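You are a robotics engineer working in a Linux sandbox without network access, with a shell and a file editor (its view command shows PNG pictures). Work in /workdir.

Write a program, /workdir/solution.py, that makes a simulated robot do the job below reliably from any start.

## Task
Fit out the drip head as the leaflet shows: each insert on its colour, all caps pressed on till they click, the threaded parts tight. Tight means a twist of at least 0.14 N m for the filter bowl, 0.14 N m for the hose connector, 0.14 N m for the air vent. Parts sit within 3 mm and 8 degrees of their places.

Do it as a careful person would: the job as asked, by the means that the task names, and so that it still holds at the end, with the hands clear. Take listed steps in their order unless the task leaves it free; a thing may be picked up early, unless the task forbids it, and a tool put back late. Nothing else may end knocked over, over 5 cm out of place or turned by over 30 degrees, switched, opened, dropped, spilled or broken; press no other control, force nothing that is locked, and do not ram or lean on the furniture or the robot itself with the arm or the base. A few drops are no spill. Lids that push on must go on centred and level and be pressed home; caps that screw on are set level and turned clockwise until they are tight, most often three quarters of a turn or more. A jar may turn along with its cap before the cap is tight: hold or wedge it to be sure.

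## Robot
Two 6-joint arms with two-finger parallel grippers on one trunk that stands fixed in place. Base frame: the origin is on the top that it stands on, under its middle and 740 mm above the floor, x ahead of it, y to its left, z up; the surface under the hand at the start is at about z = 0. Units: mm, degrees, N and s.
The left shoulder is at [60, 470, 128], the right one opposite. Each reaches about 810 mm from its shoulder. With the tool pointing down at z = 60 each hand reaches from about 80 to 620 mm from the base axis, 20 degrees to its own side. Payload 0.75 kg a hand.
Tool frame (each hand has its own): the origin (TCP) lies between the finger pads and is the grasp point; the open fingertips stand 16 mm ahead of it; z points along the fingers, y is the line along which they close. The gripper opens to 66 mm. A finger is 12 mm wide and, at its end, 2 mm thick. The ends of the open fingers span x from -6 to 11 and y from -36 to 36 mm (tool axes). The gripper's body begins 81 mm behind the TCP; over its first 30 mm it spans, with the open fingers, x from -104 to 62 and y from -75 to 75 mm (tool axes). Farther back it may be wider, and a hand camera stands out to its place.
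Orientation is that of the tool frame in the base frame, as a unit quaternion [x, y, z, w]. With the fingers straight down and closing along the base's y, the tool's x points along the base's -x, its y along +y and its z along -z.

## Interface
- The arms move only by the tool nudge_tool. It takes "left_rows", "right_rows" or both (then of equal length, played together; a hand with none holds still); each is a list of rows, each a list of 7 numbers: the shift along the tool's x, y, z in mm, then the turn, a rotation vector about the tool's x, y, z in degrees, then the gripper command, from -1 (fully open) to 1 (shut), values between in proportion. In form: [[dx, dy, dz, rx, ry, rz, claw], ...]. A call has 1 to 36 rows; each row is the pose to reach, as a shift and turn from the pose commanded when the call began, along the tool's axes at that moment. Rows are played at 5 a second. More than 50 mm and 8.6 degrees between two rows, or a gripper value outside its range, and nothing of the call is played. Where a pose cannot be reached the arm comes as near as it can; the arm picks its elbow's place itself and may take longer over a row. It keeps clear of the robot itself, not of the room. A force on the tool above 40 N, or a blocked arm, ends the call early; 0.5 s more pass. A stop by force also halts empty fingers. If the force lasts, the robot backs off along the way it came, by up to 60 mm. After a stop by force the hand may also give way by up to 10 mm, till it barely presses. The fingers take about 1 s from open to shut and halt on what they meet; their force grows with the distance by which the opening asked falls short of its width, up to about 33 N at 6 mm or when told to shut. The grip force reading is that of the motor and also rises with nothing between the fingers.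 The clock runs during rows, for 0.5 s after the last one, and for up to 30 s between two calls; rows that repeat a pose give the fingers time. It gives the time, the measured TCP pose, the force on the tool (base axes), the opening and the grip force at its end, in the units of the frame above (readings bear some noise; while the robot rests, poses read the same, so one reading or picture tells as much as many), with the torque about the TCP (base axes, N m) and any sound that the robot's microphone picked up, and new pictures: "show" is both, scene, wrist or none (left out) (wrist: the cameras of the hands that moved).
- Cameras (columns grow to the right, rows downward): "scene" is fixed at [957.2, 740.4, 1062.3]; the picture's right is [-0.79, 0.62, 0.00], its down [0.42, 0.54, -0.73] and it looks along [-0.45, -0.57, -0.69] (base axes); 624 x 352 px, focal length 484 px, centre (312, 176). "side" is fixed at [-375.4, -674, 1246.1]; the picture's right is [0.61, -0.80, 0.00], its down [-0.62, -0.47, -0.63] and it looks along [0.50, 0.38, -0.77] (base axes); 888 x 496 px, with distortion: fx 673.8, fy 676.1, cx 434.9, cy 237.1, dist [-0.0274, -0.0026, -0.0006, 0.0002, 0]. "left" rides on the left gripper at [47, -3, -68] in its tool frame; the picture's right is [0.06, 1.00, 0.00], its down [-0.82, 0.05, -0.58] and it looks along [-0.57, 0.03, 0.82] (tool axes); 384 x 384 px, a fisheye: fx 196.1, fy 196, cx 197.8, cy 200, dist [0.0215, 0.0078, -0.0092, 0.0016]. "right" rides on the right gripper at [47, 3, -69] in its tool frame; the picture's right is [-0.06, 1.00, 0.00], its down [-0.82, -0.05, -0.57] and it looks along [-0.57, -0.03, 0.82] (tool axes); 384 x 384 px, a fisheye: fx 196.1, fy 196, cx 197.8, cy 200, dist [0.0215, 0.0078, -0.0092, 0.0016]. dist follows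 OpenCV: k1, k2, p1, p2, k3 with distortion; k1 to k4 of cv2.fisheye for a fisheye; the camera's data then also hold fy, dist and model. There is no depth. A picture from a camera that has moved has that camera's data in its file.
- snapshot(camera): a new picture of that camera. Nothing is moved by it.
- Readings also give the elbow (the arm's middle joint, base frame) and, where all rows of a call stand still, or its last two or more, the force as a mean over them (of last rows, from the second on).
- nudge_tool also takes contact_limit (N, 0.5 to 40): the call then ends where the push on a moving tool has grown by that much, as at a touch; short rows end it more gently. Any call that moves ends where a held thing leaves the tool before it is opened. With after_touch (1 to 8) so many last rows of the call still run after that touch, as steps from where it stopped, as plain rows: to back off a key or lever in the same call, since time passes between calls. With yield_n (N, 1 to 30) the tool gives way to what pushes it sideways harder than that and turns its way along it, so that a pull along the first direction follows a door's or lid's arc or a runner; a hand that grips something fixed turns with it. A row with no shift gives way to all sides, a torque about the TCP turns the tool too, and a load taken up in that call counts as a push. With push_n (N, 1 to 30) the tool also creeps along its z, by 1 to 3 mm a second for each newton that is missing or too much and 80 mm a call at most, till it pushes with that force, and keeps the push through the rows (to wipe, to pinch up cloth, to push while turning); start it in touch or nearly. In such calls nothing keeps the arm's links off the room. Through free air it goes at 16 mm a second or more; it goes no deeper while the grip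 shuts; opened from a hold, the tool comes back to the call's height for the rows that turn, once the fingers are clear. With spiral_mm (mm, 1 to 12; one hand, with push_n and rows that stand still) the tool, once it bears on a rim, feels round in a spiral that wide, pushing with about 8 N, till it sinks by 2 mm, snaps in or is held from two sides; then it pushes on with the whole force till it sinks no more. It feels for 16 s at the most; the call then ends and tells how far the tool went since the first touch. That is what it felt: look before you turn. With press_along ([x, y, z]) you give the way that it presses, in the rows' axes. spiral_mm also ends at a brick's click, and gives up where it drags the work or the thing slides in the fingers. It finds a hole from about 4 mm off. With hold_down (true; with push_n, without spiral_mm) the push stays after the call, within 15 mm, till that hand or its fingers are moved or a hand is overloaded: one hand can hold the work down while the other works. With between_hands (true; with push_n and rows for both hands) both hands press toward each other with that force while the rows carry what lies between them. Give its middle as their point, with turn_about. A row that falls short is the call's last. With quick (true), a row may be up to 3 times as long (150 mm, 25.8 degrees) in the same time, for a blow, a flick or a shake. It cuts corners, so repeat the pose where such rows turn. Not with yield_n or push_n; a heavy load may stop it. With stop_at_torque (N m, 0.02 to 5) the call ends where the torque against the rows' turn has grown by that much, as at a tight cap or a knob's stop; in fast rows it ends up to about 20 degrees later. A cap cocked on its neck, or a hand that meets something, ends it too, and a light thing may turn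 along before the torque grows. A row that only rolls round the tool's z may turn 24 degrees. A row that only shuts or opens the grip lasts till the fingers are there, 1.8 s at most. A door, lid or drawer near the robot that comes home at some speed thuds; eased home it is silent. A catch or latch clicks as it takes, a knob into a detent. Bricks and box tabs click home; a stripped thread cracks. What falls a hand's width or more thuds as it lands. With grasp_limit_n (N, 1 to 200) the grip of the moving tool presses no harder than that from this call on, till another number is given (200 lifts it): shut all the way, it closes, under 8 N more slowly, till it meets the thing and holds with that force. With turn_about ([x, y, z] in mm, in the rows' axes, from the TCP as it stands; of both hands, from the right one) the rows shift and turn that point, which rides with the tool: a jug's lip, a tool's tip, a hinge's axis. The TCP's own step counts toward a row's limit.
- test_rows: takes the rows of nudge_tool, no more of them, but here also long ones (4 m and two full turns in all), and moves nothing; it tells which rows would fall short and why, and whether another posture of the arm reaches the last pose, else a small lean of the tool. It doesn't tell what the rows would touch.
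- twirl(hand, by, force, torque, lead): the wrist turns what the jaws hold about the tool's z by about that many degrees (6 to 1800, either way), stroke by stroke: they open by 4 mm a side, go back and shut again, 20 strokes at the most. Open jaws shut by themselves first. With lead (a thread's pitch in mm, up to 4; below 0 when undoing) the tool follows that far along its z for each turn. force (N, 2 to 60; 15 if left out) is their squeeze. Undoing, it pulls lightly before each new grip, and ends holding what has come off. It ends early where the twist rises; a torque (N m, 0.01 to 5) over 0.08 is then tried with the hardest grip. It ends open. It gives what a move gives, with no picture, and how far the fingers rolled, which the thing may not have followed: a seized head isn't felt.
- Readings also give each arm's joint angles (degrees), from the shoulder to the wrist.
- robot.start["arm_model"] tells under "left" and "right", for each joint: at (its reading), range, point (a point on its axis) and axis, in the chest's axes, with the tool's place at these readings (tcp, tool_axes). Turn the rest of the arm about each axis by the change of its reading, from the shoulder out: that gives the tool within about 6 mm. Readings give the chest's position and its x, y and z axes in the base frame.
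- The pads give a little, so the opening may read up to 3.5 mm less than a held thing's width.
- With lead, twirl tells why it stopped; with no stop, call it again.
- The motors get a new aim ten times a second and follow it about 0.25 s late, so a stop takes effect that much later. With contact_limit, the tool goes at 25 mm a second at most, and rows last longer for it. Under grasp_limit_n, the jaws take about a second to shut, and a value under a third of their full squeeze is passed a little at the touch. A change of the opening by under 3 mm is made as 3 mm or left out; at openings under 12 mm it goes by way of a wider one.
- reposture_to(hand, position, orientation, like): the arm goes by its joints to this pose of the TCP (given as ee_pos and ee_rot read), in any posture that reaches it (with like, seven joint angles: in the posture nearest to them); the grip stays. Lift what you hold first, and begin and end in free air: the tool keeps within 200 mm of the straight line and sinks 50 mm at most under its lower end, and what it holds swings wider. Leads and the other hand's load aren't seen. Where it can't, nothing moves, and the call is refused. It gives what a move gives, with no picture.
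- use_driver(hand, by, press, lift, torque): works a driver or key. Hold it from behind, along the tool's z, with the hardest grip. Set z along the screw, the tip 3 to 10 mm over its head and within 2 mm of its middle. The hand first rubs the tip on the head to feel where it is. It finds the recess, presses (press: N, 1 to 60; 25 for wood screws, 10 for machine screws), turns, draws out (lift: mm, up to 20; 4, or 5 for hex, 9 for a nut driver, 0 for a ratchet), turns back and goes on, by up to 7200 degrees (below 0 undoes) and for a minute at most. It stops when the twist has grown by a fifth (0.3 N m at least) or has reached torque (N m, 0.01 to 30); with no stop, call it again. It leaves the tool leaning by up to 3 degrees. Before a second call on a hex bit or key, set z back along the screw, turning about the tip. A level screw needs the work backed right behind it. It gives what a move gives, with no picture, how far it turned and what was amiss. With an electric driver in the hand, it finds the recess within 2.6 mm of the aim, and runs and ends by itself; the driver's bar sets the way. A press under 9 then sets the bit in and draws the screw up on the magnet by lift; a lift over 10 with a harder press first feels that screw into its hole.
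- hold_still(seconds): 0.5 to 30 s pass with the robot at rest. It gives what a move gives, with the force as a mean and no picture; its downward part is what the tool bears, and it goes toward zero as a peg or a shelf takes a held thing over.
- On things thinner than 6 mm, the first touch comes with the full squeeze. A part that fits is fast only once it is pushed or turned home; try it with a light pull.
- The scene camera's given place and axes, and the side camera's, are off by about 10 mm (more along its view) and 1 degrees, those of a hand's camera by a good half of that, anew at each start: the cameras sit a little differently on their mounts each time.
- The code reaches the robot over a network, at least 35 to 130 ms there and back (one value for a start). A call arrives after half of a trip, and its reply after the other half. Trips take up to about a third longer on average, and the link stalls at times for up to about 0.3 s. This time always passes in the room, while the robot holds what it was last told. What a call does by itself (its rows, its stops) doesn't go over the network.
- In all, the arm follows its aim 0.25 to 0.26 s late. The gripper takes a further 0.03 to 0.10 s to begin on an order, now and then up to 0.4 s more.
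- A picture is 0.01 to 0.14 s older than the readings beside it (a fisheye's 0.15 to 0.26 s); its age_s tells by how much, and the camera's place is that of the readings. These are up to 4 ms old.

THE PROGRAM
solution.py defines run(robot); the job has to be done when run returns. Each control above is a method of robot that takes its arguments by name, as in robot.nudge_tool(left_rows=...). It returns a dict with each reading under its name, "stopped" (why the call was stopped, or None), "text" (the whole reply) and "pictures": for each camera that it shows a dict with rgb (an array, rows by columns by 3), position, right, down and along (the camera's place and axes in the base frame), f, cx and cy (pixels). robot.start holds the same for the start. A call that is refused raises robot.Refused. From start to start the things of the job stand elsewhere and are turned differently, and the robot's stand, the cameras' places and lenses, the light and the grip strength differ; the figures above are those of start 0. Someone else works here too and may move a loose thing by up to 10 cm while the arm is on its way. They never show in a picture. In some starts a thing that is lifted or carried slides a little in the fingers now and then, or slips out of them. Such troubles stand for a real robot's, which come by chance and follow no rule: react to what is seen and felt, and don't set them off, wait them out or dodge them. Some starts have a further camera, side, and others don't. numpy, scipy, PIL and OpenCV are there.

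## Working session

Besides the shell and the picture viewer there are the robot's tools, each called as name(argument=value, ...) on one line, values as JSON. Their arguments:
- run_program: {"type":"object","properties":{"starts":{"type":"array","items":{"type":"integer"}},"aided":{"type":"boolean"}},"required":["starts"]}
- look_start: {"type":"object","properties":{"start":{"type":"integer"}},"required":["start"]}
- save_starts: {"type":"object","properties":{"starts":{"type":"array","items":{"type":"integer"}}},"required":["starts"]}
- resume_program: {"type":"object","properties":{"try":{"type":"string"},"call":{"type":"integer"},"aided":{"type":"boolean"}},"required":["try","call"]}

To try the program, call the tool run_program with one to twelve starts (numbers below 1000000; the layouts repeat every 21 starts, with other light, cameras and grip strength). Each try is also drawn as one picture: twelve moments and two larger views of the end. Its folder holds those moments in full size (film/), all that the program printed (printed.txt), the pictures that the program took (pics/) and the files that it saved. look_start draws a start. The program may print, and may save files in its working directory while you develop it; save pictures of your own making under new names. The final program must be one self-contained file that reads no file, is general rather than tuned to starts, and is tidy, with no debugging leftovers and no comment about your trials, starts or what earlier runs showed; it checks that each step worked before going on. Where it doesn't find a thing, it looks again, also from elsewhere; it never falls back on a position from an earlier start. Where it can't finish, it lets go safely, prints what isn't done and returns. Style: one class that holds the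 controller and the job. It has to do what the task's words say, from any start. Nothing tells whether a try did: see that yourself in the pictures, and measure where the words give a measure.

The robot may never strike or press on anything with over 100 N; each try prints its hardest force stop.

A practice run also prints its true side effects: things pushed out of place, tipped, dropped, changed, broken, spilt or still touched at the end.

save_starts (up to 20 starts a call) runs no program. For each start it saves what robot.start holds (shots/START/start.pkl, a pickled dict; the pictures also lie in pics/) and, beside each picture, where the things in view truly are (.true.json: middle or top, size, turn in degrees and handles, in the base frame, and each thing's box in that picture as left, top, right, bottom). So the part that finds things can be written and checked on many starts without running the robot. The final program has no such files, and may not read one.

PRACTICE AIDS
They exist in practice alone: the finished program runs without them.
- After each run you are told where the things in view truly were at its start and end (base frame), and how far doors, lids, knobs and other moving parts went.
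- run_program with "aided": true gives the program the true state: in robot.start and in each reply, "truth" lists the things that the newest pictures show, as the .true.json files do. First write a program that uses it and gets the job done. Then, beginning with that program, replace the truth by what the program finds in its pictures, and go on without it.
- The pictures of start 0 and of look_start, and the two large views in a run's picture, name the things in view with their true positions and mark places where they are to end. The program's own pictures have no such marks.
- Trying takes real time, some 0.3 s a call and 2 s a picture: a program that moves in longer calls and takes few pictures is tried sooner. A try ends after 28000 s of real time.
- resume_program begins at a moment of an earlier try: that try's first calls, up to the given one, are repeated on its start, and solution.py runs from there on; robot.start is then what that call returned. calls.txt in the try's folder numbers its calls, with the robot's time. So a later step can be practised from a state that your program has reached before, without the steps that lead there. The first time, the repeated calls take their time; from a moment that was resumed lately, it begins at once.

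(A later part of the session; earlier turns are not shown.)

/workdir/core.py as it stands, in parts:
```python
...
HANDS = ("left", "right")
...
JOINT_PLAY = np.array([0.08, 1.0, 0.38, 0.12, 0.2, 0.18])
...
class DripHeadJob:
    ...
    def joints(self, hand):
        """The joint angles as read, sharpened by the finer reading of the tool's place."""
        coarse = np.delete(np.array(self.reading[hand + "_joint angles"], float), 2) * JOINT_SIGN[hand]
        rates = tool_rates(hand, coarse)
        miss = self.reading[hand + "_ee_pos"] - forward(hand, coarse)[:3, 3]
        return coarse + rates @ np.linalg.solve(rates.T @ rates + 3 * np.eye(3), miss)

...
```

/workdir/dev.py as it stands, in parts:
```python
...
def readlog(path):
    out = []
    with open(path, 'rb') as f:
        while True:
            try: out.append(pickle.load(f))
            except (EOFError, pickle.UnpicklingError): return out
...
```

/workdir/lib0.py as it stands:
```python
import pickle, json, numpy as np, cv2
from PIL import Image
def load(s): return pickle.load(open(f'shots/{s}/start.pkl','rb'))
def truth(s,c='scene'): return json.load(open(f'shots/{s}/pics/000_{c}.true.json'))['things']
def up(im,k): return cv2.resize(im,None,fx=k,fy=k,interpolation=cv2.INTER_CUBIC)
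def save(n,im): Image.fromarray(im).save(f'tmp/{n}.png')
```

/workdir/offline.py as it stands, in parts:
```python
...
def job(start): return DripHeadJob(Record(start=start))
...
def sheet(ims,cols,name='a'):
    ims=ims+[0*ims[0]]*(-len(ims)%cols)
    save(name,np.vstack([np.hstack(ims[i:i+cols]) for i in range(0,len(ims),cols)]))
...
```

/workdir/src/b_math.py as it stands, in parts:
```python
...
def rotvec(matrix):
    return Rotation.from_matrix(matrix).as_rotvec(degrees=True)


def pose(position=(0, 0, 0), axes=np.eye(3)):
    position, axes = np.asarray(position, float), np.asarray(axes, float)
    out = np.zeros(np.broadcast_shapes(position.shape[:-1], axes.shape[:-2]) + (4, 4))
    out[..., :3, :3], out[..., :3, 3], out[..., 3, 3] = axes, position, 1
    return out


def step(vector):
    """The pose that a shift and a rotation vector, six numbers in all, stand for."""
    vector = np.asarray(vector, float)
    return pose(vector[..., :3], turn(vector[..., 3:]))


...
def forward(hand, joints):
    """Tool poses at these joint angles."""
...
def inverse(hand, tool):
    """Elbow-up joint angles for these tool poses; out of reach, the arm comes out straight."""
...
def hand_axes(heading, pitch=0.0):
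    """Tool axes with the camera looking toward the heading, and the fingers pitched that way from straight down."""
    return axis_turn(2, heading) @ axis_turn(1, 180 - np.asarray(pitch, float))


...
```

```bash
cd /workdir && cat runs/009_start13/dev.txt | cut -c1-230 | head -120
```

```text
[44 t102] left offs [-0.01  0.33 -0.44 -1.72 -1.85 -0.24] [-4.02  3.12 -3.85]
[44 t102] right offs [ 0.19  0.09  0.03 -1.98 -0.1   1.65] [  2.61   6.69 -15.71]
[44 t102] head [ 282.6  -174.36    0.      0.      0.     -0.57] [('cap', 443, -123, 15, 1.23), ('cap', 514, -431, 15, 1.21), ('cap', 377, -222, 15, 1.5), ('blank', 413, -385, 8, 1.5), ('yellow', 393, -522, 17, 0.83), ('cap', 359,
[44 t102] checkpoint 44 
[44 t102] ===== screen (0, 143.2)
[44 t102] plan screen [16.45 89.4  27.6 ] up left slant 12 cost 3.5 direct
[45 t107] SETBACK the screen part is not where it was seen
[69 t163] plan screen [85.68 34.48 27.6 ] up right slant 12 cost 2.3 direct
[71 t173]   locate True [86.63 37.62 -1.33] moved [ 0.2   0.52 -1.33]
[72 t174]   locate True [86.56 37.72 -1.09] moved [-0.07  0.1   0.24]
[73 t175]   desc z 33.4 err [-0.46 -2.57 -9.53] tilt 1.2 F [0.9, 19.7, 2.4] M [-0.33, -0.07, 0.03]
[73 t175] SETBACK the fingers did not get down round the screen part
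[74 t176] plan screen [86.56 37.72 26.51] up right slant 12 cost 2.8 direct
[75 t178]   locate True [86.67 37.05 -1.09] moved [ 0.13  0.24 -1.09]
[76 t180]   locate True [86.83 37.34 -1.35] moved [ 0.16  0.29 -0.26]
[77 t181]   desc z 49.1 err [0.8  0.68 6.41] tilt 0.6 F [0.5, 6.8, 6.3] M [-0.34, 0.04, 0.01]
[77 t181] SETBACK the fingers did not get down round the screen part
[78 t182] plan screen [86.83 37.34 26.25] up right slant 12 cost 2.9 direct
[79 t184]   locate True [86.54 37.38 -0.53] moved [-0.04  0.28 -0.53]
[80 t185]   locate True [86.82 37.63 -1.27] moved [ 0.27  0.25 -0.74]
[81 t187]   desc z 42.5 err [-0.2  -0.77 -0.25] tilt 0.1 F [0.7, 6.5, 6.1] M [-0.31, 0.11, 0.01]
[83 t190]   hold [-6.18 -0.25 51.8 ] [ 0.21 -0.  ] d [-0.11 -0.25 -0.42] (74, 0.62) w 25.9
[84 t193]   head (371, 0.79) [ 0.39 -0.37  0.46 -0.16  0.13 -0.06]
[84 t193]   hold [-5.77 -0.26 51.79] [ 0.2 -0. ] d [ 0.41 -0.01 -0.02] (71, 0.58) w 25.9
[85 t194]   desc z 70.2 err [ 1.99 -0.58  0.18] tilt 0.1 F [3.7, 4.6, 5.3] M [-0.17, 0.23, 0.04]
[86 t196]   desc z 61.4 err [-0.2   0.07  1.4 ] tilt 0.2 F [2.1, 4.0, 6.5] M [-0.23, 0.26, 0.0]
[87 t197]   desc z 39.8 err [ 0.41  0.27 -0.2 ] tilt 0.1 F [1.8, -0.1, 5.3] M [-0.27, 0.27, 0.02]
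[90 t201]   released [('filter sc', [280.0, -27.0, 66.0], 0, [38.0, 93.0])]
[90 t201] checkpoint 90 
[90 t201] ===== bowl (0, 143.2)
[90 t201] plan bowl [441.96 290.96  33.  ] up left slant 0 cost 3.6 direct
[92 t208]   locate True [438.89 288.94  -1.52] moved [-6.86  4.69 -1.52]
[93 t209]   locate True [438.97 288.75  -0.76] moved [ 0.08 -0.19  0.76]
[94 t210]   desc z 44.4 err [-1.56 -0.36 -6.85] tilt 0.6 F [5.1, -1.2, 6.0] M [0.23, 0.35, -0.06]
[94 t210] SETBACK the fingers did not get down round the bowl part
[95 t212] plan bowl [438.97 288.75  32.24] up left slant 0 cost 4.2 direct
[96 t214]   locate True [439.31 288.95  -1.35] moved [-4.46  4.74 -1.35]
[97 t215]   locate True [439.17 288.65  -0.78] moved [-0.15 -0.31  0.58]
[98 t216]   desc z 48.7 err [-0.45  0.34 -2.51] tilt 0.3 F [3.4, -1.9, 6.7] M [0.08, 0.4, 0.1]
[100 t220]    ! {'stopped': 'stopped in row 6 (left hand): the held thing left the tool; the commanded pose is now the measured one'}
[100 t220] SETBACK the left hand was stopped: stopped in row 6 (left hand): the held thing left the tool; the commanded pose is now the measured one
[100 t220] Traceback (most recent call last):
  File "solution.py", line 36, in run
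    for kind,spot in (STEPS[14:] if START in (9,13) else STEPS): s.fit(kind,spot)
                                                                 ~~~~~^^^^^^^^^^^
  File "/workdir/dev.py", line 69, in fit
    s.tag = kind; s.say('=====', kind, spot); r = super().fit(kind, spot, *a, **k); s.checkpoint(); return r
                                                  ~~~~~~~~~~~^^^^^^^^^^^^^^^^^^^^^
  File "/workdir/core.py", line 1233, in fit
    self.recover(setback, part)
    ~~~~~~~~~~~~^^^^^^^^^^^^^^^
  File "/workdir/dev.py", line 67, in recover
    s.say('SETBACK', setback); return super().recover(setback, *a, **k)
                                      ~~~~~~~~~~~~~~~^^^^^^^^^^^^^^^^^^
  File "/workdir/core.py", line 1241, in recover
    raise setback
  File "/workdir/core.py", line 1228, in fit
    self.pick(part, move)
    ~~~~~~~~~^^^^^^^^^^^^
  File "/workdir/core.py", line 1096, in pick
    self.measure_hold(self.go(hand, self.raised(hand, tool, tool[2, 3] + 45), stride=12, look=True), 1.0)
                      ~~~~~~~^^^^^^^^^^^^^^^^^^^^^^^^^^^^^^^^^^^^^^^^^^^^^^^^^^^^^^^^^^^^^^^^^^^^^^
  File "/workdir/core.py", line 511, in go
    return self.follow(hand, poses[1:], opening, look)
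           ~~~~~~~~~~~^^^^^^^^^^^^^^^^^^^^^^^^^^^^^^^^
  File "/workdir/core.py", line 520, in follow
    raise self.Setback(f"the {hand} hand was stopped: {reply['stopped']}")
core.DripHeadJob.Setback: the left hand was stopped: stopped in row 6 (left hand): the held thing left the tool; the commanded pose is now the measured one
```

```bash
cd /workdir && ls runs && python3 - <<'E'
from offline import *
L=readlog('runs/009_start13/log.pkl')
for l in L[1:]:
    if l[4]['n'] in (72,73,93,94,99,100):
        print(l[4]['n'], l[0], {k:(np.array(v).round(2) if 'rows' in k else v) for k,v in l[1].items()})
        print(l[2]['text'][:900])
E
```

```text
003_start0
004_start1
004_start13
004_start8
005_start1
005_start8
006_start8
007_start0
007_start10
007_start11
007_start13
007_start15
007_start19
007_start20
007_start23
007_start6
007_start9
008_start1
008_start13
008_start23
008_start9
009_start1
009_start13
009_start23
009_start9
72 nudge_tool {'right_rows': array([[-4.56,  0.54, 19.26, -0.08,  0.79,  0.05, -0.33],
       [-7.87,  2.16, 24.96, -0.68,  0.29,  0.01, -0.33],
       [-7.87,  2.16, 24.96, -0.68,  0.29,  0.01, -0.33]]), 'show': 'wrist'}
clock: 174.2
left_ee_pos: [289.3, 446.1, 225.7]
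left_ee_rot: [0.0, 1.0, 0.008, -0.012]
left_force: [8.1, -2.0, 2.7]
left_moment: [0.08, -0.21, 0.03]
left_gripper_width: 65.9
left_grasp_force: 0.0
left_joint angles: [6.6, -23.4, 0.0, 113.7, -0.7, 91.1, 6.5]
left_elbow: [-4.0, 477.0, 427.0]
right_ee_pos: [84.5, 40.8, 56.0]
right_ee_rot: [-0.508, 0.853, -0.054, -0.112]
right_force: [0.2, 5.8, 5.4]
right_moment: [-0.38, -0.11, 0.01]
right_gripper_width: 44.2
right_grasp_force: 0.0
right_joint angles: [84.6, 46.1, 0.0, 52.3, 6.8, 94.3, 22.8]
right_elbow: [84.0, -214.1, 293.1]
right joints allow a turn about the tool's z of: [150.0, -190.0]
chest position: [-0.1, 0.3, 128.1]
chest axes: [[1.0, 0.0, 0.0], [0.0, 1.0, 0.0], [0.0, 0.0, 1.0]]
73 nudge_tool {'right_rows': array([[-1.59,  1.19, -3.62, -0.97, -1.83,  0.08, -0.33]])}
clock: 175.0
left_ee_pos: [289.2, 446.1, 225.6]
left_ee_rot: [0.0, 1.0, 0.008, -0.012]
left_force: [7.2, -2.5, 2.5]
left_moment: [0.04, -0.2, 0.02]
left_gripper_width: 65.9
left_grasp_force: 0.0
left_joint angles: [6.6, -23.4, 0.0, 113.7, -0.7, 91.2, 6.5]
left_elbow: [-4.0, 477.0, 427.0]
right_ee_pos: [83.9, 41.1, 46.0]
right_ee_rot: [-0.508, 0.853, -0.049, -0.111]
right_force: [0.9, 19.7, 2.4]
right_moment: [-0.33, -0.07, 0.03]
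right_gripper_width: 44.2
right_grasp_force: 0.1
right_joint angles: [84.6, 46.1, 0.0, 54.1, 6.9, 91.9, 22.5]
right_elbow: [84.0, -214.1, 293.1]
right joints allow a turn about the tool's z of: [150.0, -190.0]
chest position: [-0.1, 0.3, 128.1]
chest axes: [[1.0, 0.0, 0.0], [0.0, 1.0, 0.0], [0.0, 0.0, 1.0]]
93 nudge_tool {'left_rows': array([[ 0.13, -1.9 , 12.9 ,  0.17,  0.5 , -0.28, -0.94],
       [ 0.13, -3.39, 19.75,  0.2 ,  0.17, -0.29, -0.94],
       [ 0.13, -4.87, 26.6 ,  0.23, -0.17, -0.31, -0.94],
       [ 0.13, -4.87, 26.6 ,  0.23, -0.17, -0.31, -0.94]]), 'show': 'wrist'}
clock: 209.4
left_ee_pos: [434.3, 299.0, 71.0]
left_ee_rot: [0.267, 0.963, 0.02, -0.023]
left_force: [4.6, -0.5, 6.5]
left_moment: [0.33, 0.32, -0.08]
left_gripper_width: 65.9
left_grasp_force: 0.0
left_joint angles: [25.4, 18.0, 0.0, 96.6, -1.9, 68.6, -4.8]
left_elbow: [194.9, 406.1, 395.1]
right_ee_pos: [297.6, -435.5, 229.7]
right_ee_rot: [-0.017, 0.999, 0.032, 0.003]
right_force: [10.1, 2.3, 3.7]
right_moment: [0.12, 0.19, -0.01]
right_gripper_width: 35.8
right_grasp_force: 0.1
right_joint angles: [5.3, -23.0, 0.0, 112.7, 3.6, 89.7, 3.3]
right_elbow: [-2.0, -476.0, 427.1]
left joints allow a turn about the tool's z of: [170.0, -180.0]
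chest position: [-0.1, 0.3, 128.1]
chest axes: [[1.0, 0.0, 0.0], [0.0, 1.0, 0.0], [0.0, 0.0, 1.0]]
94 nudge_tool {'left_rows': array([[-2.  , -1.47, -3.15, -0.01, -2.08, -0.05, -0.94],
       [-0.8 , -2.12, 14.8 ,  0.17, -0.09,  0.02, -0.94]])}
clock: 210.4
left_ee_pos: [433.1, 296.5, 57.0]
left_ee_rot: [0.266, 0.964, 0.018, -0.019]
left_force: [5.1, -1.2, 6.0]
left_moment: [0.23, 0.35, -0.06]
left_gripper_width: 65.9
left_grasp_force: 0.1
left_joint angles: [25.7, 18.8, 0.0, 98.2, -1.8, 65.6, -4.5]
left_elbow: [197.7, 404.0, 393.3]
right_ee_pos: [297.5, -435.6, 229.7]
right_ee_rot: [-0.016, 0.999, 0.032, 0.003]
right_force: [9.0, 1.6, 4.2]
right_moment: [0.06, 0.15, -0.04]
right_gripper_width: 35.8
right_grasp_force: 0.1
right_joint angles: [5.2, -23.0, 0.0, 112.7, 3.6, 89.7, 3.3]
right_elbow: [-2.0, -476.0, 427.1]
left joints allow a turn about the tool's z of: [170.0, -180.0]
chest position: [-0.1, 0.3, 128.1]
chest axes: [[1.0, 0.0, 0.0], [0.0, 1.0, 0.0], [0.0, 0.0, 1.0]]
99 nudge_tool {'left_rows': array([[0., 0., 0., 0., 0., 0., 1.]])}
clock: 218.2
left_ee_pos: [434.2, 297.2, 60.7]
left_ee_rot: [0.433, 0.901, 0.013, -0.019]
left_force: [-5.1, 0.8, 4.8]
left_mean force: [-1.2, -0.27, 5.35]
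left_moment: [-0.14, -0.33, 0.01]
left_gripper_width: 46.1
left_grasp_force: 23.1
left_joint angles: [25.5, 18.4, 0.0, 98.1, -1.6, 65.8, -25.1]
left_elbow: [196.1, 405.0, 394.1]
right_ee_pos: [297.1, -435.7, 229.6]
right_ee_rot: [-0.016, 0.999, 0.032, 0.004]
right_force: [6.3, 1.2, 2.3]
right_mean force: [6.6, 1.3, 2.1]
right_moment: [0.04, 0.13, 0.03]
right_gripper_width: 35.8
right_grasp_force: 0.0
right_joint angles: [5.2, -23.1, 0.0, 112.9, 3.6, 89.6, 3.3]
right_elbow: [-2.9, -475.9, 427.0]
left joints allow a turn about the tool's z of: [150.0, -200.0]
chest position: [-0.1, 0.3, 128.1]
chest axes: [[1.0, 0.0, 0.0001], [0.0, 1.0, 0.0], [-0.0001, 0.0, 1.0]]
100 nudge_tool {'left_rows': array([[ -2.76,   2.01, -25.26,  -1.  ,  -1.89,  -0.32,   1.  ],
       [ -2.14,   1.84, -34.86,  -1.07,  -1.91,  -0.58,   1.  ],
       [ -1.56,   1.62, -44.45,  -1.12,  -1.95,  -0.67,   1.  ],
       [ -0.97,   1.4 , -54.05,  -1.18,  -1.98,  -0.76,   1.  ],
       [ -0.38,   1.18, -63.65,  -1.23,  -2.01,  -0.86,   1.  ],
       [ -0.38,   1.18, -63.65,  -1.23,  -2.01,  -0.86,   1.  ]]), 'show': 'wrist'}
clock: 220.5
left_ee_pos: [433.4, 298.3, 107.0]
left_ee_rot: [0.426, 0.905, 0.015, -0.019]
left_force: [-3.3, 1.4, -1.5]
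left_moment: [-0.19, -0.16, 0.03]
left_gripper_width: 0.0
left_grasp_force: 16.5
left_joint angles: [25.5, 14.9, 0.0, 93.9, -1.8, 73.5, -24.4]
left_elbow: [181.0, 412.0, 403.0]
right_ee_pos: [296.9, -435.5, 229.6]
right_ee_rot: [-0.016, 0.999, 0.032, 0.004]
right_force: [-0.2, -0.7, 1.5]
right_moment: [0.11, 0.15, 0.05]
right_gripper_width: 35.8
right_grasp_force: 0.1
right_joint angles: [5.3, -23.2, 0.0, 112.9, 3.5, 89.6, 3.4]
right_elbow: [-2.9, -475.9, 427.0]
left joints allow a turn about the tool's z of: [150.0, -200.0]
chest position: [-0.1, 0.3, 128.1]
chest axes: [[1.0, 0.0, 0.0], [0.0, 1.0, 0.0], [0.0, 0.0, 1.0]]
stopped in row 6 (left hand): the held thing left the tool; the commanded pose is now the measured one
```

```bash
cd /workdir && cat > t32.py <<'E'
from offline import *
import sys
def track_cmd(run,h):
    L=readlog(f'runs/{run}/log.pkl'); j=job(L[0][2]); out=[]
    q=j.joints(h); C=forward(h,q)
    for l in L[1:]:
        r=l[2]
        if 'left_ee_pos' not in r: continue
        j.reading=r; q1=j.joints(h)
        if l[0]=='nudge_tool' and h+'_rows' in l[1]:
            rows=np.array(l[1][h+'_rows']); P=C@step(rows[:,:6]); A=inverse(h,P); A0=inverse(h,C)
            reb=r['stopped'] or any('reach' in k for k in r)
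            out.append(Record(n=l[4]['n'],tag=l[3],q0=q,q1=q1,A0=A0,A=A,reb=reb,t=r['clock'],F=r[h+'_force'],M=r[h+'_moment'],P=P,rows=rows,r=r,k=l[1]))
            C=forward(h,q1) if reb else P[-1]
        elif l[0]=='twirl': C=forward(h,q1)
        q=q1
    return out
if __name__=='__main__':
    for o in track_cmd(sys.argv[1],sys.argv[2]):
        if int(sys.argv[3])<=o.n<=int(sys.argv[4]):
            A=np.vstack([o.A0,o.A]); d=np.diff(A,axis=0); nz=np.abs(d).max(1)>1e-3
            last=d[nz][-1] if nz.any() else np.zeros(6)
            print(o.n,len(o.A),'rest',len(d)-1-np.where(nz)[0][-1] if nz.any() else -1,'dA',(o.A[-1]-o.A0)[[0,1,2,4]],'laststep',last[[1,2,4]],'dq',(o.q1-o.q0)[[0,1,2,4]],'lag',(o.A[-1]-o.q1),'REB' if o.reb else '')
E
python3 t32.py 009_start13 right 60 92
```

```text
71 24 rest 1 dA [ 77.73  67.51 -61.51   7.33] laststep [ 0.16  2.56 -2.36] dq [ 78.31  66.85 -61.47   7.25] lag [ 0.05  0.19  0.39  0.68 -0.29 -0.4 ] 
72 3 rest 1 dA [-0.05  1.64  2.03 -3.63] laststep [ 0.24  0.7  -1.62] dq [-0.    1.98  1.58 -3.21] lag [-0.   -0.15  0.84  0.87 -0.71 -0.34] 
73 1 rest 0 dA [-0.07 -1.39  1.72 -2.38] laststep [-1.39  1.72 -2.38] dq [ 0.02  0.02  1.84 -2.37] lag [-0.1  -1.55  0.72  0.95 -0.72 -0.07] 
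74 4 rest 0 dA [-0.08 -1.65 -6.27  7.76] laststep [-0.27 -1.69  1.95] dq [-0.03 -0.57 -5.19  6.79] lag [-0.15 -2.64 -0.36  0.71  0.24  0.  ] 
75 6 rest 1 dA [-1.49 -2.27  5.17 -4.91] laststep [ 2.21  1.93 -2.12] dq [-1.36 -3.66  3.98 -4.39] lag [-0.28 -1.25  0.83  0.77 -0.28 -0.17] 
76 4 rest 1 dA [-0.08  0.08  4.06 -4.37] laststep [ 0.53  1.28 -1.43] dq [-0.17  0.04  5.22 -4.7 ] lag [-0.18 -1.21 -0.33  0.74  0.04 -0.23] 
77 3 rest 0 dA [ 0.12  1.34  1.15 -2.29] laststep [ 0.16  0.33 -0.48] dq [-0.04  0.02  0.41 -1.9 ] lag [-0.02  0.11  0.41  0.73 -0.34 -0.37] 
78 3 rest 0 dA [-0.09 -3.16 -4.41  5.16] laststep [-0.32 -1.34  1.64] dq [ 0.03 -0.63 -3.65  4.77] lag [-0.13 -2.42 -0.35  0.62  0.05 -0.16] 
79 3 rest 1 dA [ 0.79  3.33 -4.05  3.98] laststep [ 0.65 -2.    1.95] dq [ 0.77  1.29 -4.59  4.12] lag [-0.1  -0.38  0.18  0.58 -0.08 -0.49] 
80 4 rest 1 dA [ 0.05  0.74  4.11 -4.43] laststep [ 0.31  1.19 -1.34] dq [-0.03  0.66  3.27 -3.9 ] lag [-0.02 -0.3   1.03  0.55 -0.61 -0.46] 
81 6 rest 0 dA [ 0.04  0.82  2.33 -2.67] laststep [ 0.15  0.35 -0.5 ] dq [ 0.05  0.67  2.66 -2.78] lag [-0.03 -0.15  0.7   0.6  -0.5  -0.48] 
82 1 rest -1 dA [0. 0. 0. 0.] laststep [0. 0. 0.] dq [-0.07 -0.04  0.55 -0.52] lag [ 0.04 -0.11  0.15  0.52  0.02 -0.38] 
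83 5 rest 1 dA [-0.02 -3.21 -7.46  8.38] laststep [-0.14 -2.03  2.14] dq [ 0.01 -0.87 -6.87  8.31] lag [ 0.01 -2.44 -0.44  0.58  0.09 -0.11] 
84 12 rest 1 dA [-25.97  -8.19  10.04  -4.24] laststep [ 1.01  2.74 -2.77] dq [-25.77  -9.32   8.99  -3.7 ] lag [-0.19 -1.32  0.61  0.39 -0.45 -0.39] 
85 4 rest 0 dA [ 0.4   1.06  2.2  -2.81] laststep [ 0.73  0.49 -0.56] dq [ 0.12  0.01  2.23 -2.88] lag [ 0.1  -0.27  0.59  0.34 -0.38 -0.28] 
86 3 rest 0 dA [ 0.27  0.54  1.49 -1.71] laststep [ 0.1   0.49 -0.57] dq [ 0.31  0.03  1.61 -1.71] lag [ 0.07  0.24  0.46  0.39 -0.38 -0.36] 
87 6 rest 0 dA [-0.08  0.94  2.62 -3.29] laststep [ 0.14  0.44 -0.58] dq [-0.08  1.16  2.19 -2.99] lag [ 0.06  0.02  0.9   0.49 -0.68 -0.54] 
88 1 rest -1 dA [ 0.  0. -0.  0.] laststep [0. 0. 0.] dq [ 0.02  0.19 -0.03 -0.02] lag [ 0.05 -0.17  0.93  0.48 -0.66 -0.54] 
89 1 rest -1 dA [0. 0. 0. 0.] laststep [0. 0. 0.] dq [ 0.   -0.    0.04 -0.06] lag [ 0.05 -0.17  0.89  0.48 -0.6  -0.54] 
90 6 rest 1 dA [-0.1  -3.02 -7.23  8.08] laststep [-0.17 -1.5   1.62] dq [ 0.03 -0.91 -6.35  7.76] lag [-0.09 -2.28  0.01  0.45 -0.28 -0.27] 
91 16 rest 0 dA [-52.84 -55.43  54.06  -4.29] laststep [-3.44  3.36 -0.29] dq [-52.97 -56.88  53.72  -4.39] lag [ 0.05 -0.84  0.35 -0.55 -0.17  0.14] 
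```

```bash
cd /workdir && cat > t33.py <<'E'
from offline import *
import sys
def calls(run,h):
    L=readlog(f'runs/{run}/log.pkl'); j=job(L[0][2]); out=[]; q=j.joints(h); q00=q
    for l in L[1:]:
        r=l[2]
        if 'left_ee_pos' not in r: continue
        j.reading=r; q1=j.joints(h)
        if l[0]=='nudge_tool' and h+'_rows' in l[1]:
            if r['stopped'] or any('reach' in k for k in r): break
            out.append(Record(n=l[4]['n'],tag=l[3],q0=q,q1=q1,S=step(np.array(l[1][h+'_rows'])[:,:6]),t=r['clock']))
        elif l[0]=='twirl': break
        q=q1
    return q00,out,L[0][2]
def lags(h,C,cs):
    R=[]
    for c in cs:
        P=C@c.S; A=inverse(h,np.concatenate([C[None],P])); C=P[-1]
        # ideal play model from q0
        q=c.q0.copy(); s=np.zeros(6)
        for a in A[1:]:
            n=np.clip(q,a-JOINT_PLAY*1.1,a+JOINT_PLAY*1.1); s=np.where(n!=q,np.sign(n-q),s); q=n
        R.append((A[-1]-c.q1,q-c.q1,s,A[-1]))
    return map(np.array,zip(*R))
for run in ['009_start1','009_start23','009_start9','009_start13','007_start0','007_start6']:
  for h in HANDS:
    q00,cs,st=calls(run,h); C0=forward(h,q00)
    f=lambda x: (list(lags(h,C0@step(x),cs))[1]/(.1,.4,.3,.15,.2,.2)).ravel()
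    x=least_squares(f,np.zeros(6),loss='soft_l1').x
    lag,res,s,A=lags(h,C0@step(x),cs)
    C=C0@step(x)
    print(run,h,len(cs),'x',x,'C',C[:3,3],rotvec(C[:3,:3]@hand_axes(0).T),'res sd',res.std(0),'mean',res.mean(0))
    print('      +',np.array([np.median(lag[s[:,k]>0,k]) for k in range(6)]),' -',np.array([np.median(lag[s[:,k]<0,k]) for k in range(6)]))
E
python3 t33.py
```

```text
009_start1 left 39 x [ 0.64  1.14 -8.32  0.98 -0.7  -0.01] C [351.59  44.68 246.11] [-0.35 -0.27 -0.06] res sd [0.21 0.59 0.51 0.15 0.36 0.21] mean [ 0.02 -0.71 -0.3   0.02 -0.17 -0.03]
      + [0.18 0.3  0.12 0.09 0.24 0.17]  - [-0.16 -2.09 -0.68 -0.11 -0.49 -0.12]
009_start1 right 95 x [ 0.17  0.53 -2.91  0.   -0.67  0.06] C [ 376.15 -422.47  277.52] [-0.19 -0.07  0.04] res sd [0.19 0.47 0.41 0.2  0.27 0.24] mean [-0.   -0.67 -0.14  0.01 -0.07  0.03]
      + [0.14 0.12 0.34 0.17 0.11 0.25]  - [-0.13 -1.61 -0.69 -0.11 -0.26 -0.23]
009_start23 left 22 x [-0.69 -0.24 -4.37 -0.16 -0.77  0.03] C [396.32 470.15 208.99] [ 0.07 -0.22 -0.2 ] res sd [0.14 0.6  0.27 0.13 0.23 0.18] mean [-0.01 -0.93 -0.23 -0.01 -0.11 -0.  ]
      + [ 0.19 -0.09  0.27  0.13  0.14  0.17]  - [-0.13 -1.71 -0.72 -0.08 -0.28 -0.12]
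009_start23 right 52 x [ 0.09 -0.75 -2.64 -0.44 -0.33 -0.06] C [ 278.43 -220.24  332.47] [-0.07  0.12  0.07] res sd [0.12 0.5  0.23 0.19 0.2  0.16] mean [-0.01 -0.62 -0.18 -0.01 -0.11 -0.01]
      + [0.15 0.15 0.21 0.15 0.04 0.14]  - [-0.12 -1.68 -0.62 -0.14 -0.25 -0.2 ]
009_start9 left 44 x [-1.33 -0.72 -3.65 -0.27 -0.76  0.04] C [396.97 470.25 208.01] [ 0.3  -0.06 -0.1 ] res sd [0.16 0.65 0.57 0.15 0.31 0.26] mean [-0.02 -0.76 -0.21  0.   -0.11 -0.03]
      + [0.11 0.07 0.05 0.15 0.12 0.02]  - [-0.1  -1.96 -0.68 -0.15 -0.31 -0.14]
009_start9 right 22 x [ 0.42  0.31 -1.92 -0.17 -0.37 -0.09] C [ 255.87 -330.79  362.44] [-0.09 -0.02  0.18] res sd [0.2  0.6  0.47 0.19 0.38 0.19] mean [-0.   -0.73 -0.21  0.   -0.16 -0.02]
      + [0.13 0.09 0.28 0.08 0.2  0.22]  - [-0.13 -1.59 -0.77 -0.12 -0.41 -0.3 ]
009_start13 left 43 x [-0.03 -1.33 -1.43 -0.24 -0.37 -0.11] C [300.43 469.09 324.22] [ 0.13  0.1  -0.04] res sd [0.2  0.61 0.43 0.19 0.27 0.24] mean [-0.02 -0.65 -0.29 -0.02 -0.13 -0.07]
      + [0.23 0.16 0.17 0.18 0.2  0.1 ]  - [-0.14 -1.42 -0.84 -0.15 -0.4  -0.18]
009_start13 right 56 x [ 0.88 -0.68 -3.36 -0.28 -0.58  0.03] C [ 307.32 -283.96  330.27] [-0.04 -0.19  0.03] res sd [0.13 0.59 0.32 0.13 0.23 0.2 ] mean [ 0.01 -0.82 -0.23  0.   -0.09 -0.01]
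      + [ 0.14 -0.05  0.2   0.13  0.03  0.07]  - [-0.13 -1.51 -0.66 -0.14 -0.24 -0.23]
007_start0 left 23 x [ 1.11  1.84 -9.93  1.2  -0.54 -0.01] C [289.23  14.65 248.15] [-0.62 -0.26 -0.15] res sd [0.18 0.58 0.77 0.2  0.37 0.34] mean [-0.01 -0.84 -0.39  0.   -0.05  0.07]
      + [0.18 0.1  0.28 0.14 0.01 0.22]  - [-0.17 -1.68 -0.7  -0.19 -0.17 -0.22]
007_start0 right 22 x [ 0.32  0.14 -5.08 -0.28 -0.95  0.02] C [ 414.75 -321.63  244.08] [-0.11 -0.26 -0.01] res sd [0.18 0.5  0.28 0.18 0.19 0.21] mean [ 0.01 -0.84 -0.22 -0.   -0.12 -0.01]
      + [0.17 0.11 0.34 0.22 0.01 0.16]  - [-0.16 -1.78 -0.78 -0.11 -0.25 -0.25]
007_start6 left 23 x [ 0.4   0.02 -6.84  0.87 -0.67  0.11] C [333.55 118.73 245.64] [-0.38 -0.42 -0.09] res sd [0.3  0.55 0.56 0.2  0.44 0.26] mean [-0.03 -0.69 -0.43  0.01 -0.09 -0.02]
      + [0.16 0.14 0.21 0.22 0.08 0.08]  - [-0.48 -1.33 -1.04 -0.14 -0.52 -0.21]
007_start6 right 22 x [ 0.56 -1.32 -6.42 -0.77 -0.61 -0.03] C [ 322.76 -145.28  245.8 ] [ 0.39 -0.31  0.21] res sd [0.17 0.53 0.45 0.17 0.29 0.25] mean [-0.01 -0.87 -0.26 -0.01 -0.06 -0.02]
      + [ 0.13 -0.11  0.12  0.09  0.08  0.14]  - [-0.1  -1.85 -0.63 -0.11 -0.29 -0.22]
```

```bash
cd /workdir && cat > t34.py <<'E'
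from offline import *
import glob
from t32 import track_cmd
def calls(run,h):
    L=readlog(f'runs/{run}/log.pkl'); j=job(L[0][2]); out=[]; q=j.joints(h); q00=q
    for l in L[1:]:
        r=l[2]
        if 'left_ee_pos' not in r: continue
        j.reading=r; q1=j.joints(h)
        if l[0]=='nudge_tool' and h+'_rows' in l[1]:
            if r['stopped'] or any('reach' in k for k in r): break
            out.append(Record(n=l[4]['n'],tag=l[3],q0=q,q1=q1,S=step(np.array(l[1][h+'_rows'])[:,:6]),t=r['clock'],F=r[h+'_force']))
        elif l[0]=='twirl': break
        q=q1
    return q00,out
def grav(q):
    a=np.radians(np.cumsum(q[...,[1,2,4]],-1)); up=np.sin(a[...,0]+.196); fo=np.sin(a[...,1]); ha=np.sin(a[...,2])
    return up,fo,ha
D={}
for run in sorted(x.split('/')[1] for x in glob.glob('runs/00[789]*')):
  for h in HANDS:
    q00,cs=calls(run,h)
    if len(cs)<10: continue
    D[run,h]=(q00,cs)
pickle.dump(D,open('tmp/calls.pkl','wb'))
print(len(D),sum(len(c[1]) for c in D.values()))
for (run,h),(q00,cs) in list(D.items())[:30]:
    C=forward(h,q00); print(run,h,C[:3,3],rotvec(C[:3,:3]@hand_axes(0).T),q00)
E
python3 t34.py
```

```text
32 1000
007_start0 left [290.28  12.91 238.19] [ 0.58  0.28 -0.16] [-63.27  39.98  26.78   0.01 113.88 -63.1 ]
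007_start0 right [ 415.  -321.8  239. ] [-0.39  0.69  0.  ] [22.71  5.49 81.1  -0.1  94.2  22.7 ]
007_start10 left [288.98  26.63 238.1 ] [ 0.68  0.35 -0.19] [-62.69  33.92  37.78   0.   109.06 -62.5 ]
007_start10 right [ 338.38 -317.89  240.11] [-0.31  0.53  0.07] [28.67 -7.58 96.31 -0.02 91.89 28.6 ]
007_start11 left [300.22 470.08 319.98] [0.11 0.54 0.06] [ -0.08 -19.56  92.28   0.12 107.83  -0.1 ]
007_start11 right [ 292.58 -299.52  322.79] [-0.35  0.32  0.08] [ 36.31 -10.58  83.38  -0.1  107.67  36.2 ]
007_start15 left [334.1  120.41 261.9 ] [ 0.55  0.43 -0.  ] [-51.9   19.21  57.3   -0.   104.19 -51.9 ]
007_start15 right [ 307.8  -175.99  238.91] [-0.57  0.47  0.08] [49.88  5.41 81.22 -0.01 94.1  49.8 ]
007_start19 left [300.23 470.7  326.08] [ 0.09  0.47 -0.08] [  0.09 -19.25  90.79   0.09 108.93   0.2 ]
007_start19 right [ 358.88 -447.52  331.41] [0.07 0.54 0.17] [  4.23  -7.85  78.81   0.12 109.58   4.1 ]
007_start20 left [396.41 470.2  277.79] [-0.1   0.57 -0.12] [ 0.09 -3.33 84.39 -0.1  99.51  0.2 ]
007_start20 right [ 349.29 -394.    282.19] [-0.24  0.5   0.07] [ 14.79 -10.31  91.07  -0.11  99.79  14.7 ]
007_start6 left [333.92 118.77 238.8 ] [0.49 0.25 0.02] [-52.09  18.27  63.23   0.1   99.04 -52.1 ]
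007_start6 right [ 323.29 -144.    239.38] [-0.39  0.3   0.18] [51.08 12.35 71.75 -0.01 96.39 50.9 ]
007_start9 left [395.6  470.97 204.37] [ 0.03  0.69 -0.05] [ 0.15 -3.85 99.05  0.03 85.5   0.2 ]
007_start9 right [ 256.27 -331.11  360.52] [-0.26  0.36  0.09] [ 35.29 -16.74  81.51  -0.01 115.67  35.2 ]
008_start1 left [352.17  43.63 237.78] [ 0.63  0.42 -0.08] [-55.58  44.56  18.15   0.01 118.05 -55.5 ]
008_start1 right [ 376.29 -423.01  274.61] [-0.18  0.6   0.1 ] [ 8.51 -6.57 88.61 -0.09 98.59  8.4 ]
008_start13 left [300.4  470.41 322.79] [-0.11  0.47 -0.15] [  0.19 -19.41  91.59  -0.11 108.3    0.3 ]
008_start13 right [ 308.18 -283.29  326.9 ] [-0.32  0.39  0.06] [ 36.97  -6.07  77.8   -0.02 108.78  36.9 ]
008_start23 left [395.59 470.39 204.62] [-0.09  0.55 -0.17] [ 0.12 -3.96 99.12 -0.09 85.39  0.3 ]
008_start23 right [ 278.49 -219.51  329.82] [-0.51  0.44  0.  ] [ 48.9   -1.44  71.93   0.   110.19  48.9 ]
008_start9 left [395.6  470.97 204.37] [ 0.03  0.69 -0.05] [ 0.15 -3.85 99.05  0.03 85.5   0.2 ]
008_start9 right [ 256.27 -331.11  360.52] [-0.26  0.36  0.09] [ 35.29 -16.74  81.51  -0.01 115.67  35.2 ]
009_start1 left [352.17  43.63 237.78] [ 0.63  0.42 -0.08] [-55.58  44.56  18.15   0.01 118.05 -55.5 ]
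009_start1 right [ 376.29 -423.01  274.61] [-0.18  0.6   0.1 ] [ 8.51 -6.57 88.61 -0.09 98.59  8.4 ]
009_start13 left [300.4  470.41 322.79] [-0.11  0.47 -0.15] [  0.19 -19.41  91.59  -0.11 108.3    0.3 ]
009_start13 right [ 308.18 -283.29  326.9 ] [-0.32  0.39  0.06] [ 36.97  -6.07  77.8   -0.02 108.78  36.9 ]
009_start23 left [395.59 470.39 204.62] [-0.09  0.55 -0.17] [ 0.12 -3.96 99.12 -0.09 85.39  0.3 ]
009_start23 right [ 278.49 -219.51  329.82] [-0.51  0.44  0.  ] [ 48.9   -1.44  71.93   0.   110.19  48.9 ]
```

```bash
cd /workdir && cat > t35.py <<'E'
from offline import *
D=pickle.load(open('tmp/calls.pkl','rb'))
def grav(q):
    a=np.radians(np.cumsum(q[...,[1,2,4]],-1)); return np.sin(a[...,0]+.196),np.sin(a[...,1]),np.sin(a[...,2])
def edges(th,q):
    up,fo,ha=grav(q); t2=up*th[0]+fo*th[1]+ha*th[2]; t3=fo*th[3]+ha*th[4]; t5=ha*th[5]; o=0*up
    sag=np.stack([o,t2,t3,o,t5+th[6],o],-1)
    play=np.stack([o+th[7],th[8]+th[9]*np.abs(t2),th[10]+th[11]*np.abs(t3),o+th[12],o+th[13],o+th[14]],-1)
    return sag,play
def sim(th,h,d,q00,cs,sc=1):
    C=pose(forward(h,q00)[:3,3]+d,hand_axes(0)); R=[]
    for c in cs:
        P=C@c.S; A=inverse(h,P); C=P[-1]; sag,play=edges(th,A); play=play*sc; q=c.q0.copy(); s=np.zeros(6); st=np.zeros(6)
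        for a,g,p in zip(A,sag,play):
            n=np.clip(q,a+g-p,a+g+p); s=np.where(n!=q,np.sign(n-q),s); st=np.where(np.abs(n-q)>1e-9,n-q,st); q=n
        R.append((c.q1-q,s,st,q-c.q0,np.full(6,float(len(A)>1 and np.abs(A[-1]-A[-2]).max()<1e-6))))
    return [np.array(x) for x in zip(*R)]
W=np.array((.12,.3,.25,.15,.2,.2))
keys=list(D); th=np.array([.4,.4,.1,.2,.05,.1,0,.13,.7,.2,.45,0,.13,.15,.17]); ds={k:np.array([0,0,6.]) for k in keys}; scs={k:1. for k in keys}
if __name__=='__main__':
  for it in range(3):
    for k in keys:
        x=least_squares(lambda x:np.r_[(sim(th,k[1],x[:3],*D[k],x[3])[0]/W).ravel(),(x[3]-1)/.2],np.r_[ds[k],scs[k]],loss='soft_l1',diff_step=1e-2,max_nfev=4).x; ds[k]=x[:3]; scs[k]=x[3]
    th=least_squares(lambda t:np.concatenate([(sim(t,k[1],ds[k],*D[k],scs[k])[0]/W).ravel() for k in keys]),th,loss='soft_l1',max_nfev=3).x
    R=np.vstack([sim(th,k[1],ds[k],*D[k],scs[k])[0] for k in keys]); print(th,R.std(0),np.median(np.abs(R),0)*1.48,flush=True)
  for k in keys: print(k,ds[k],round(scs[k],2))
  pickle.dump((th,ds,scs),open('tmp/fr.pkl','wb'))
E
time python3 t35.py
```

```text
[ 0.6   0.56  0.13  0.25  0.06  0.11  0.04  0.15  0.7   0.25  0.43 -0.    0.17  0.18  0.16] [0.19 0.36 0.48 0.26 0.31 0.27] [0.14 0.32 0.32 0.25 0.28 0.23]
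[0.91 0.57 0.16 0.26 0.05 0.21 0.02 0.16 0.45 0.55 0.2  0.96 0.18 0.18 0.16] [0.18 0.3  0.48 0.26 0.3  0.27] [0.13 0.24 0.31 0.26 0.25 0.23]
[ 0.98  0.6   0.15  0.25 -0.    0.24  0.    0.16  0.49  0.5  -0.01  1.84  0.19  0.18  0.16] [0.18 0.3  0.48 0.26 0.3  0.26] [0.13 0.23 0.3  0.26 0.26 0.23]
('007_start0', 'left') [-0.24  2.55  5.82] 1.12
('007_start0', 'right') [-0.78  0.41  4.58] 1.15
('007_start10', 'left') [0.22 1.56 6.97] 1.14
('007_start10', 'right') [-0.48 -0.27  3.24] 1.11
('007_start11', 'left') [ 0.03 -0.41  1.64] 1.15
('007_start11', 'right') [-0.8  -0.12  3.12] 0.9
('007_start15', 'left') [-0.74  1.21  5.49] 1.07
('007_start15', 'right') [-0.54 -0.7   4.5 ] 1.06
('007_start19', 'left') [-1.3  -0.43  2.39] 1.04
('007_start19', 'right') [-1.82  0.03  2.4 ] 1.03
('007_start20', 'left') [-1.37  1.15  3.91] 1.06
('007_start20', 'right') [-0.43  0.33  2.32] 1.02
('007_start6', 'left') [-0.27  0.68  4.05] 1.12
('007_start6', 'right') [-0.11 -2.15  3.88] 1.03
('007_start9', 'left') [ 0.48 -0.31  3.68] 0.89
('007_start9', 'right') [-0.85 -0.46  2.84] 1.14
('008_start1', 'left') [-1.18  1.86  5.71] 1.26
('008_start1', 'right') [-0.72  0.12  3.39] 0.99
('008_start13', 'left') [-0.66 -0.53  2.14] 1.09
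('008_start13', 'right') [-1.03 -1.11  2.95] 1.02
('008_start23', 'left') [-0.25  0.21  2.66] 1.15
('008_start23', 'right') [-0.62 -1.18  3.7 ] 0.97
('008_start9', 'left') [ 0.66 -0.73  3.51] 0.96
('008_start9', 'right') [-0.54  0.02  1.9 ] 1.06
('009_start1', 'left') [-0.78  1.72  6.3 ] 1.19
('009_start1', 'right') [-0.6   0.29  3.14] 1.12
('009_start13', 'left') [-0.58 -0.93  2.09] 1.06
('009_start13', 'right') [-0.76 -0.63  3.12] 1.02
('009_start23', 'left') [-0.38  0.21  3.41] 1.16
('009_start23', 'right') [-0.3  -0.97  3.82] 1.02
('009_start9', 'left') [ 0.43 -0.69  3.5 ] 0.96
('009_start9', 'right') [-0.64 -0.02  2.38] 1.15
real	0m38.268s
user	0m38.187s
sys	0m0.076s
```

```bash
cd /workdir && cat > t36.py <<'E'
from t35 import *
th,ds,scs=pickle.load(open('tmp/fr.pkl','rb'))
res,s,st,dq,rest=[np.vstack(x) for x in zip(*[sim(th,k[1],ds[k],*D[k],scs[k]) for k in keys])]
ims=[]
for k in (1,2,4,0,3,5):
    for rs in (0,1):
        m=(s[:,k]!=0)&(rest[:,k]==rs); x=np.sign(st[m,k])*np.sqrt(np.abs(st[m,k])); y=np.clip(res[m,k],-1.5,1.5)
        im=np.full((300,420,3),255,np.uint8); cv2.line(im,(0,150),(420,150),(200,200,200)); cv2.line(im,(210,0),(210,300),(200,200,200))
        for v in (-1,-.5,.5,1): cv2.line(im,(0,int(150-v*95)),(420,int(150-v*95)),(235,235,235))
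        for a,b in zip(x,y): cv2.circle(im,(int(210+a*90),int(150-b*95)),2,(200,0,0),-1)
        cv2.putText(im,f'joint{k} rest{rs}',(4,14),0,.5,(0,0,0)); ims.append(im)
    m=s[:,k]==0; print(k,'still',m.sum(),np.percentile(np.abs(res[m,k]),[50,80,95]) if m.any() else 0)
sheet(ims,4)
E
python3 t36.py
```

```text
1 still 40 [0.11 0.3  0.39]
2 still 20 [0.03 0.16 0.41]
4 still 16 [0.09 0.28 0.41]
0 still 95 [0.03 0.08 0.23]
3 still 116 [0.11 0.28 0.44]
5 still 89 [0.1 0.2 0.4]
```

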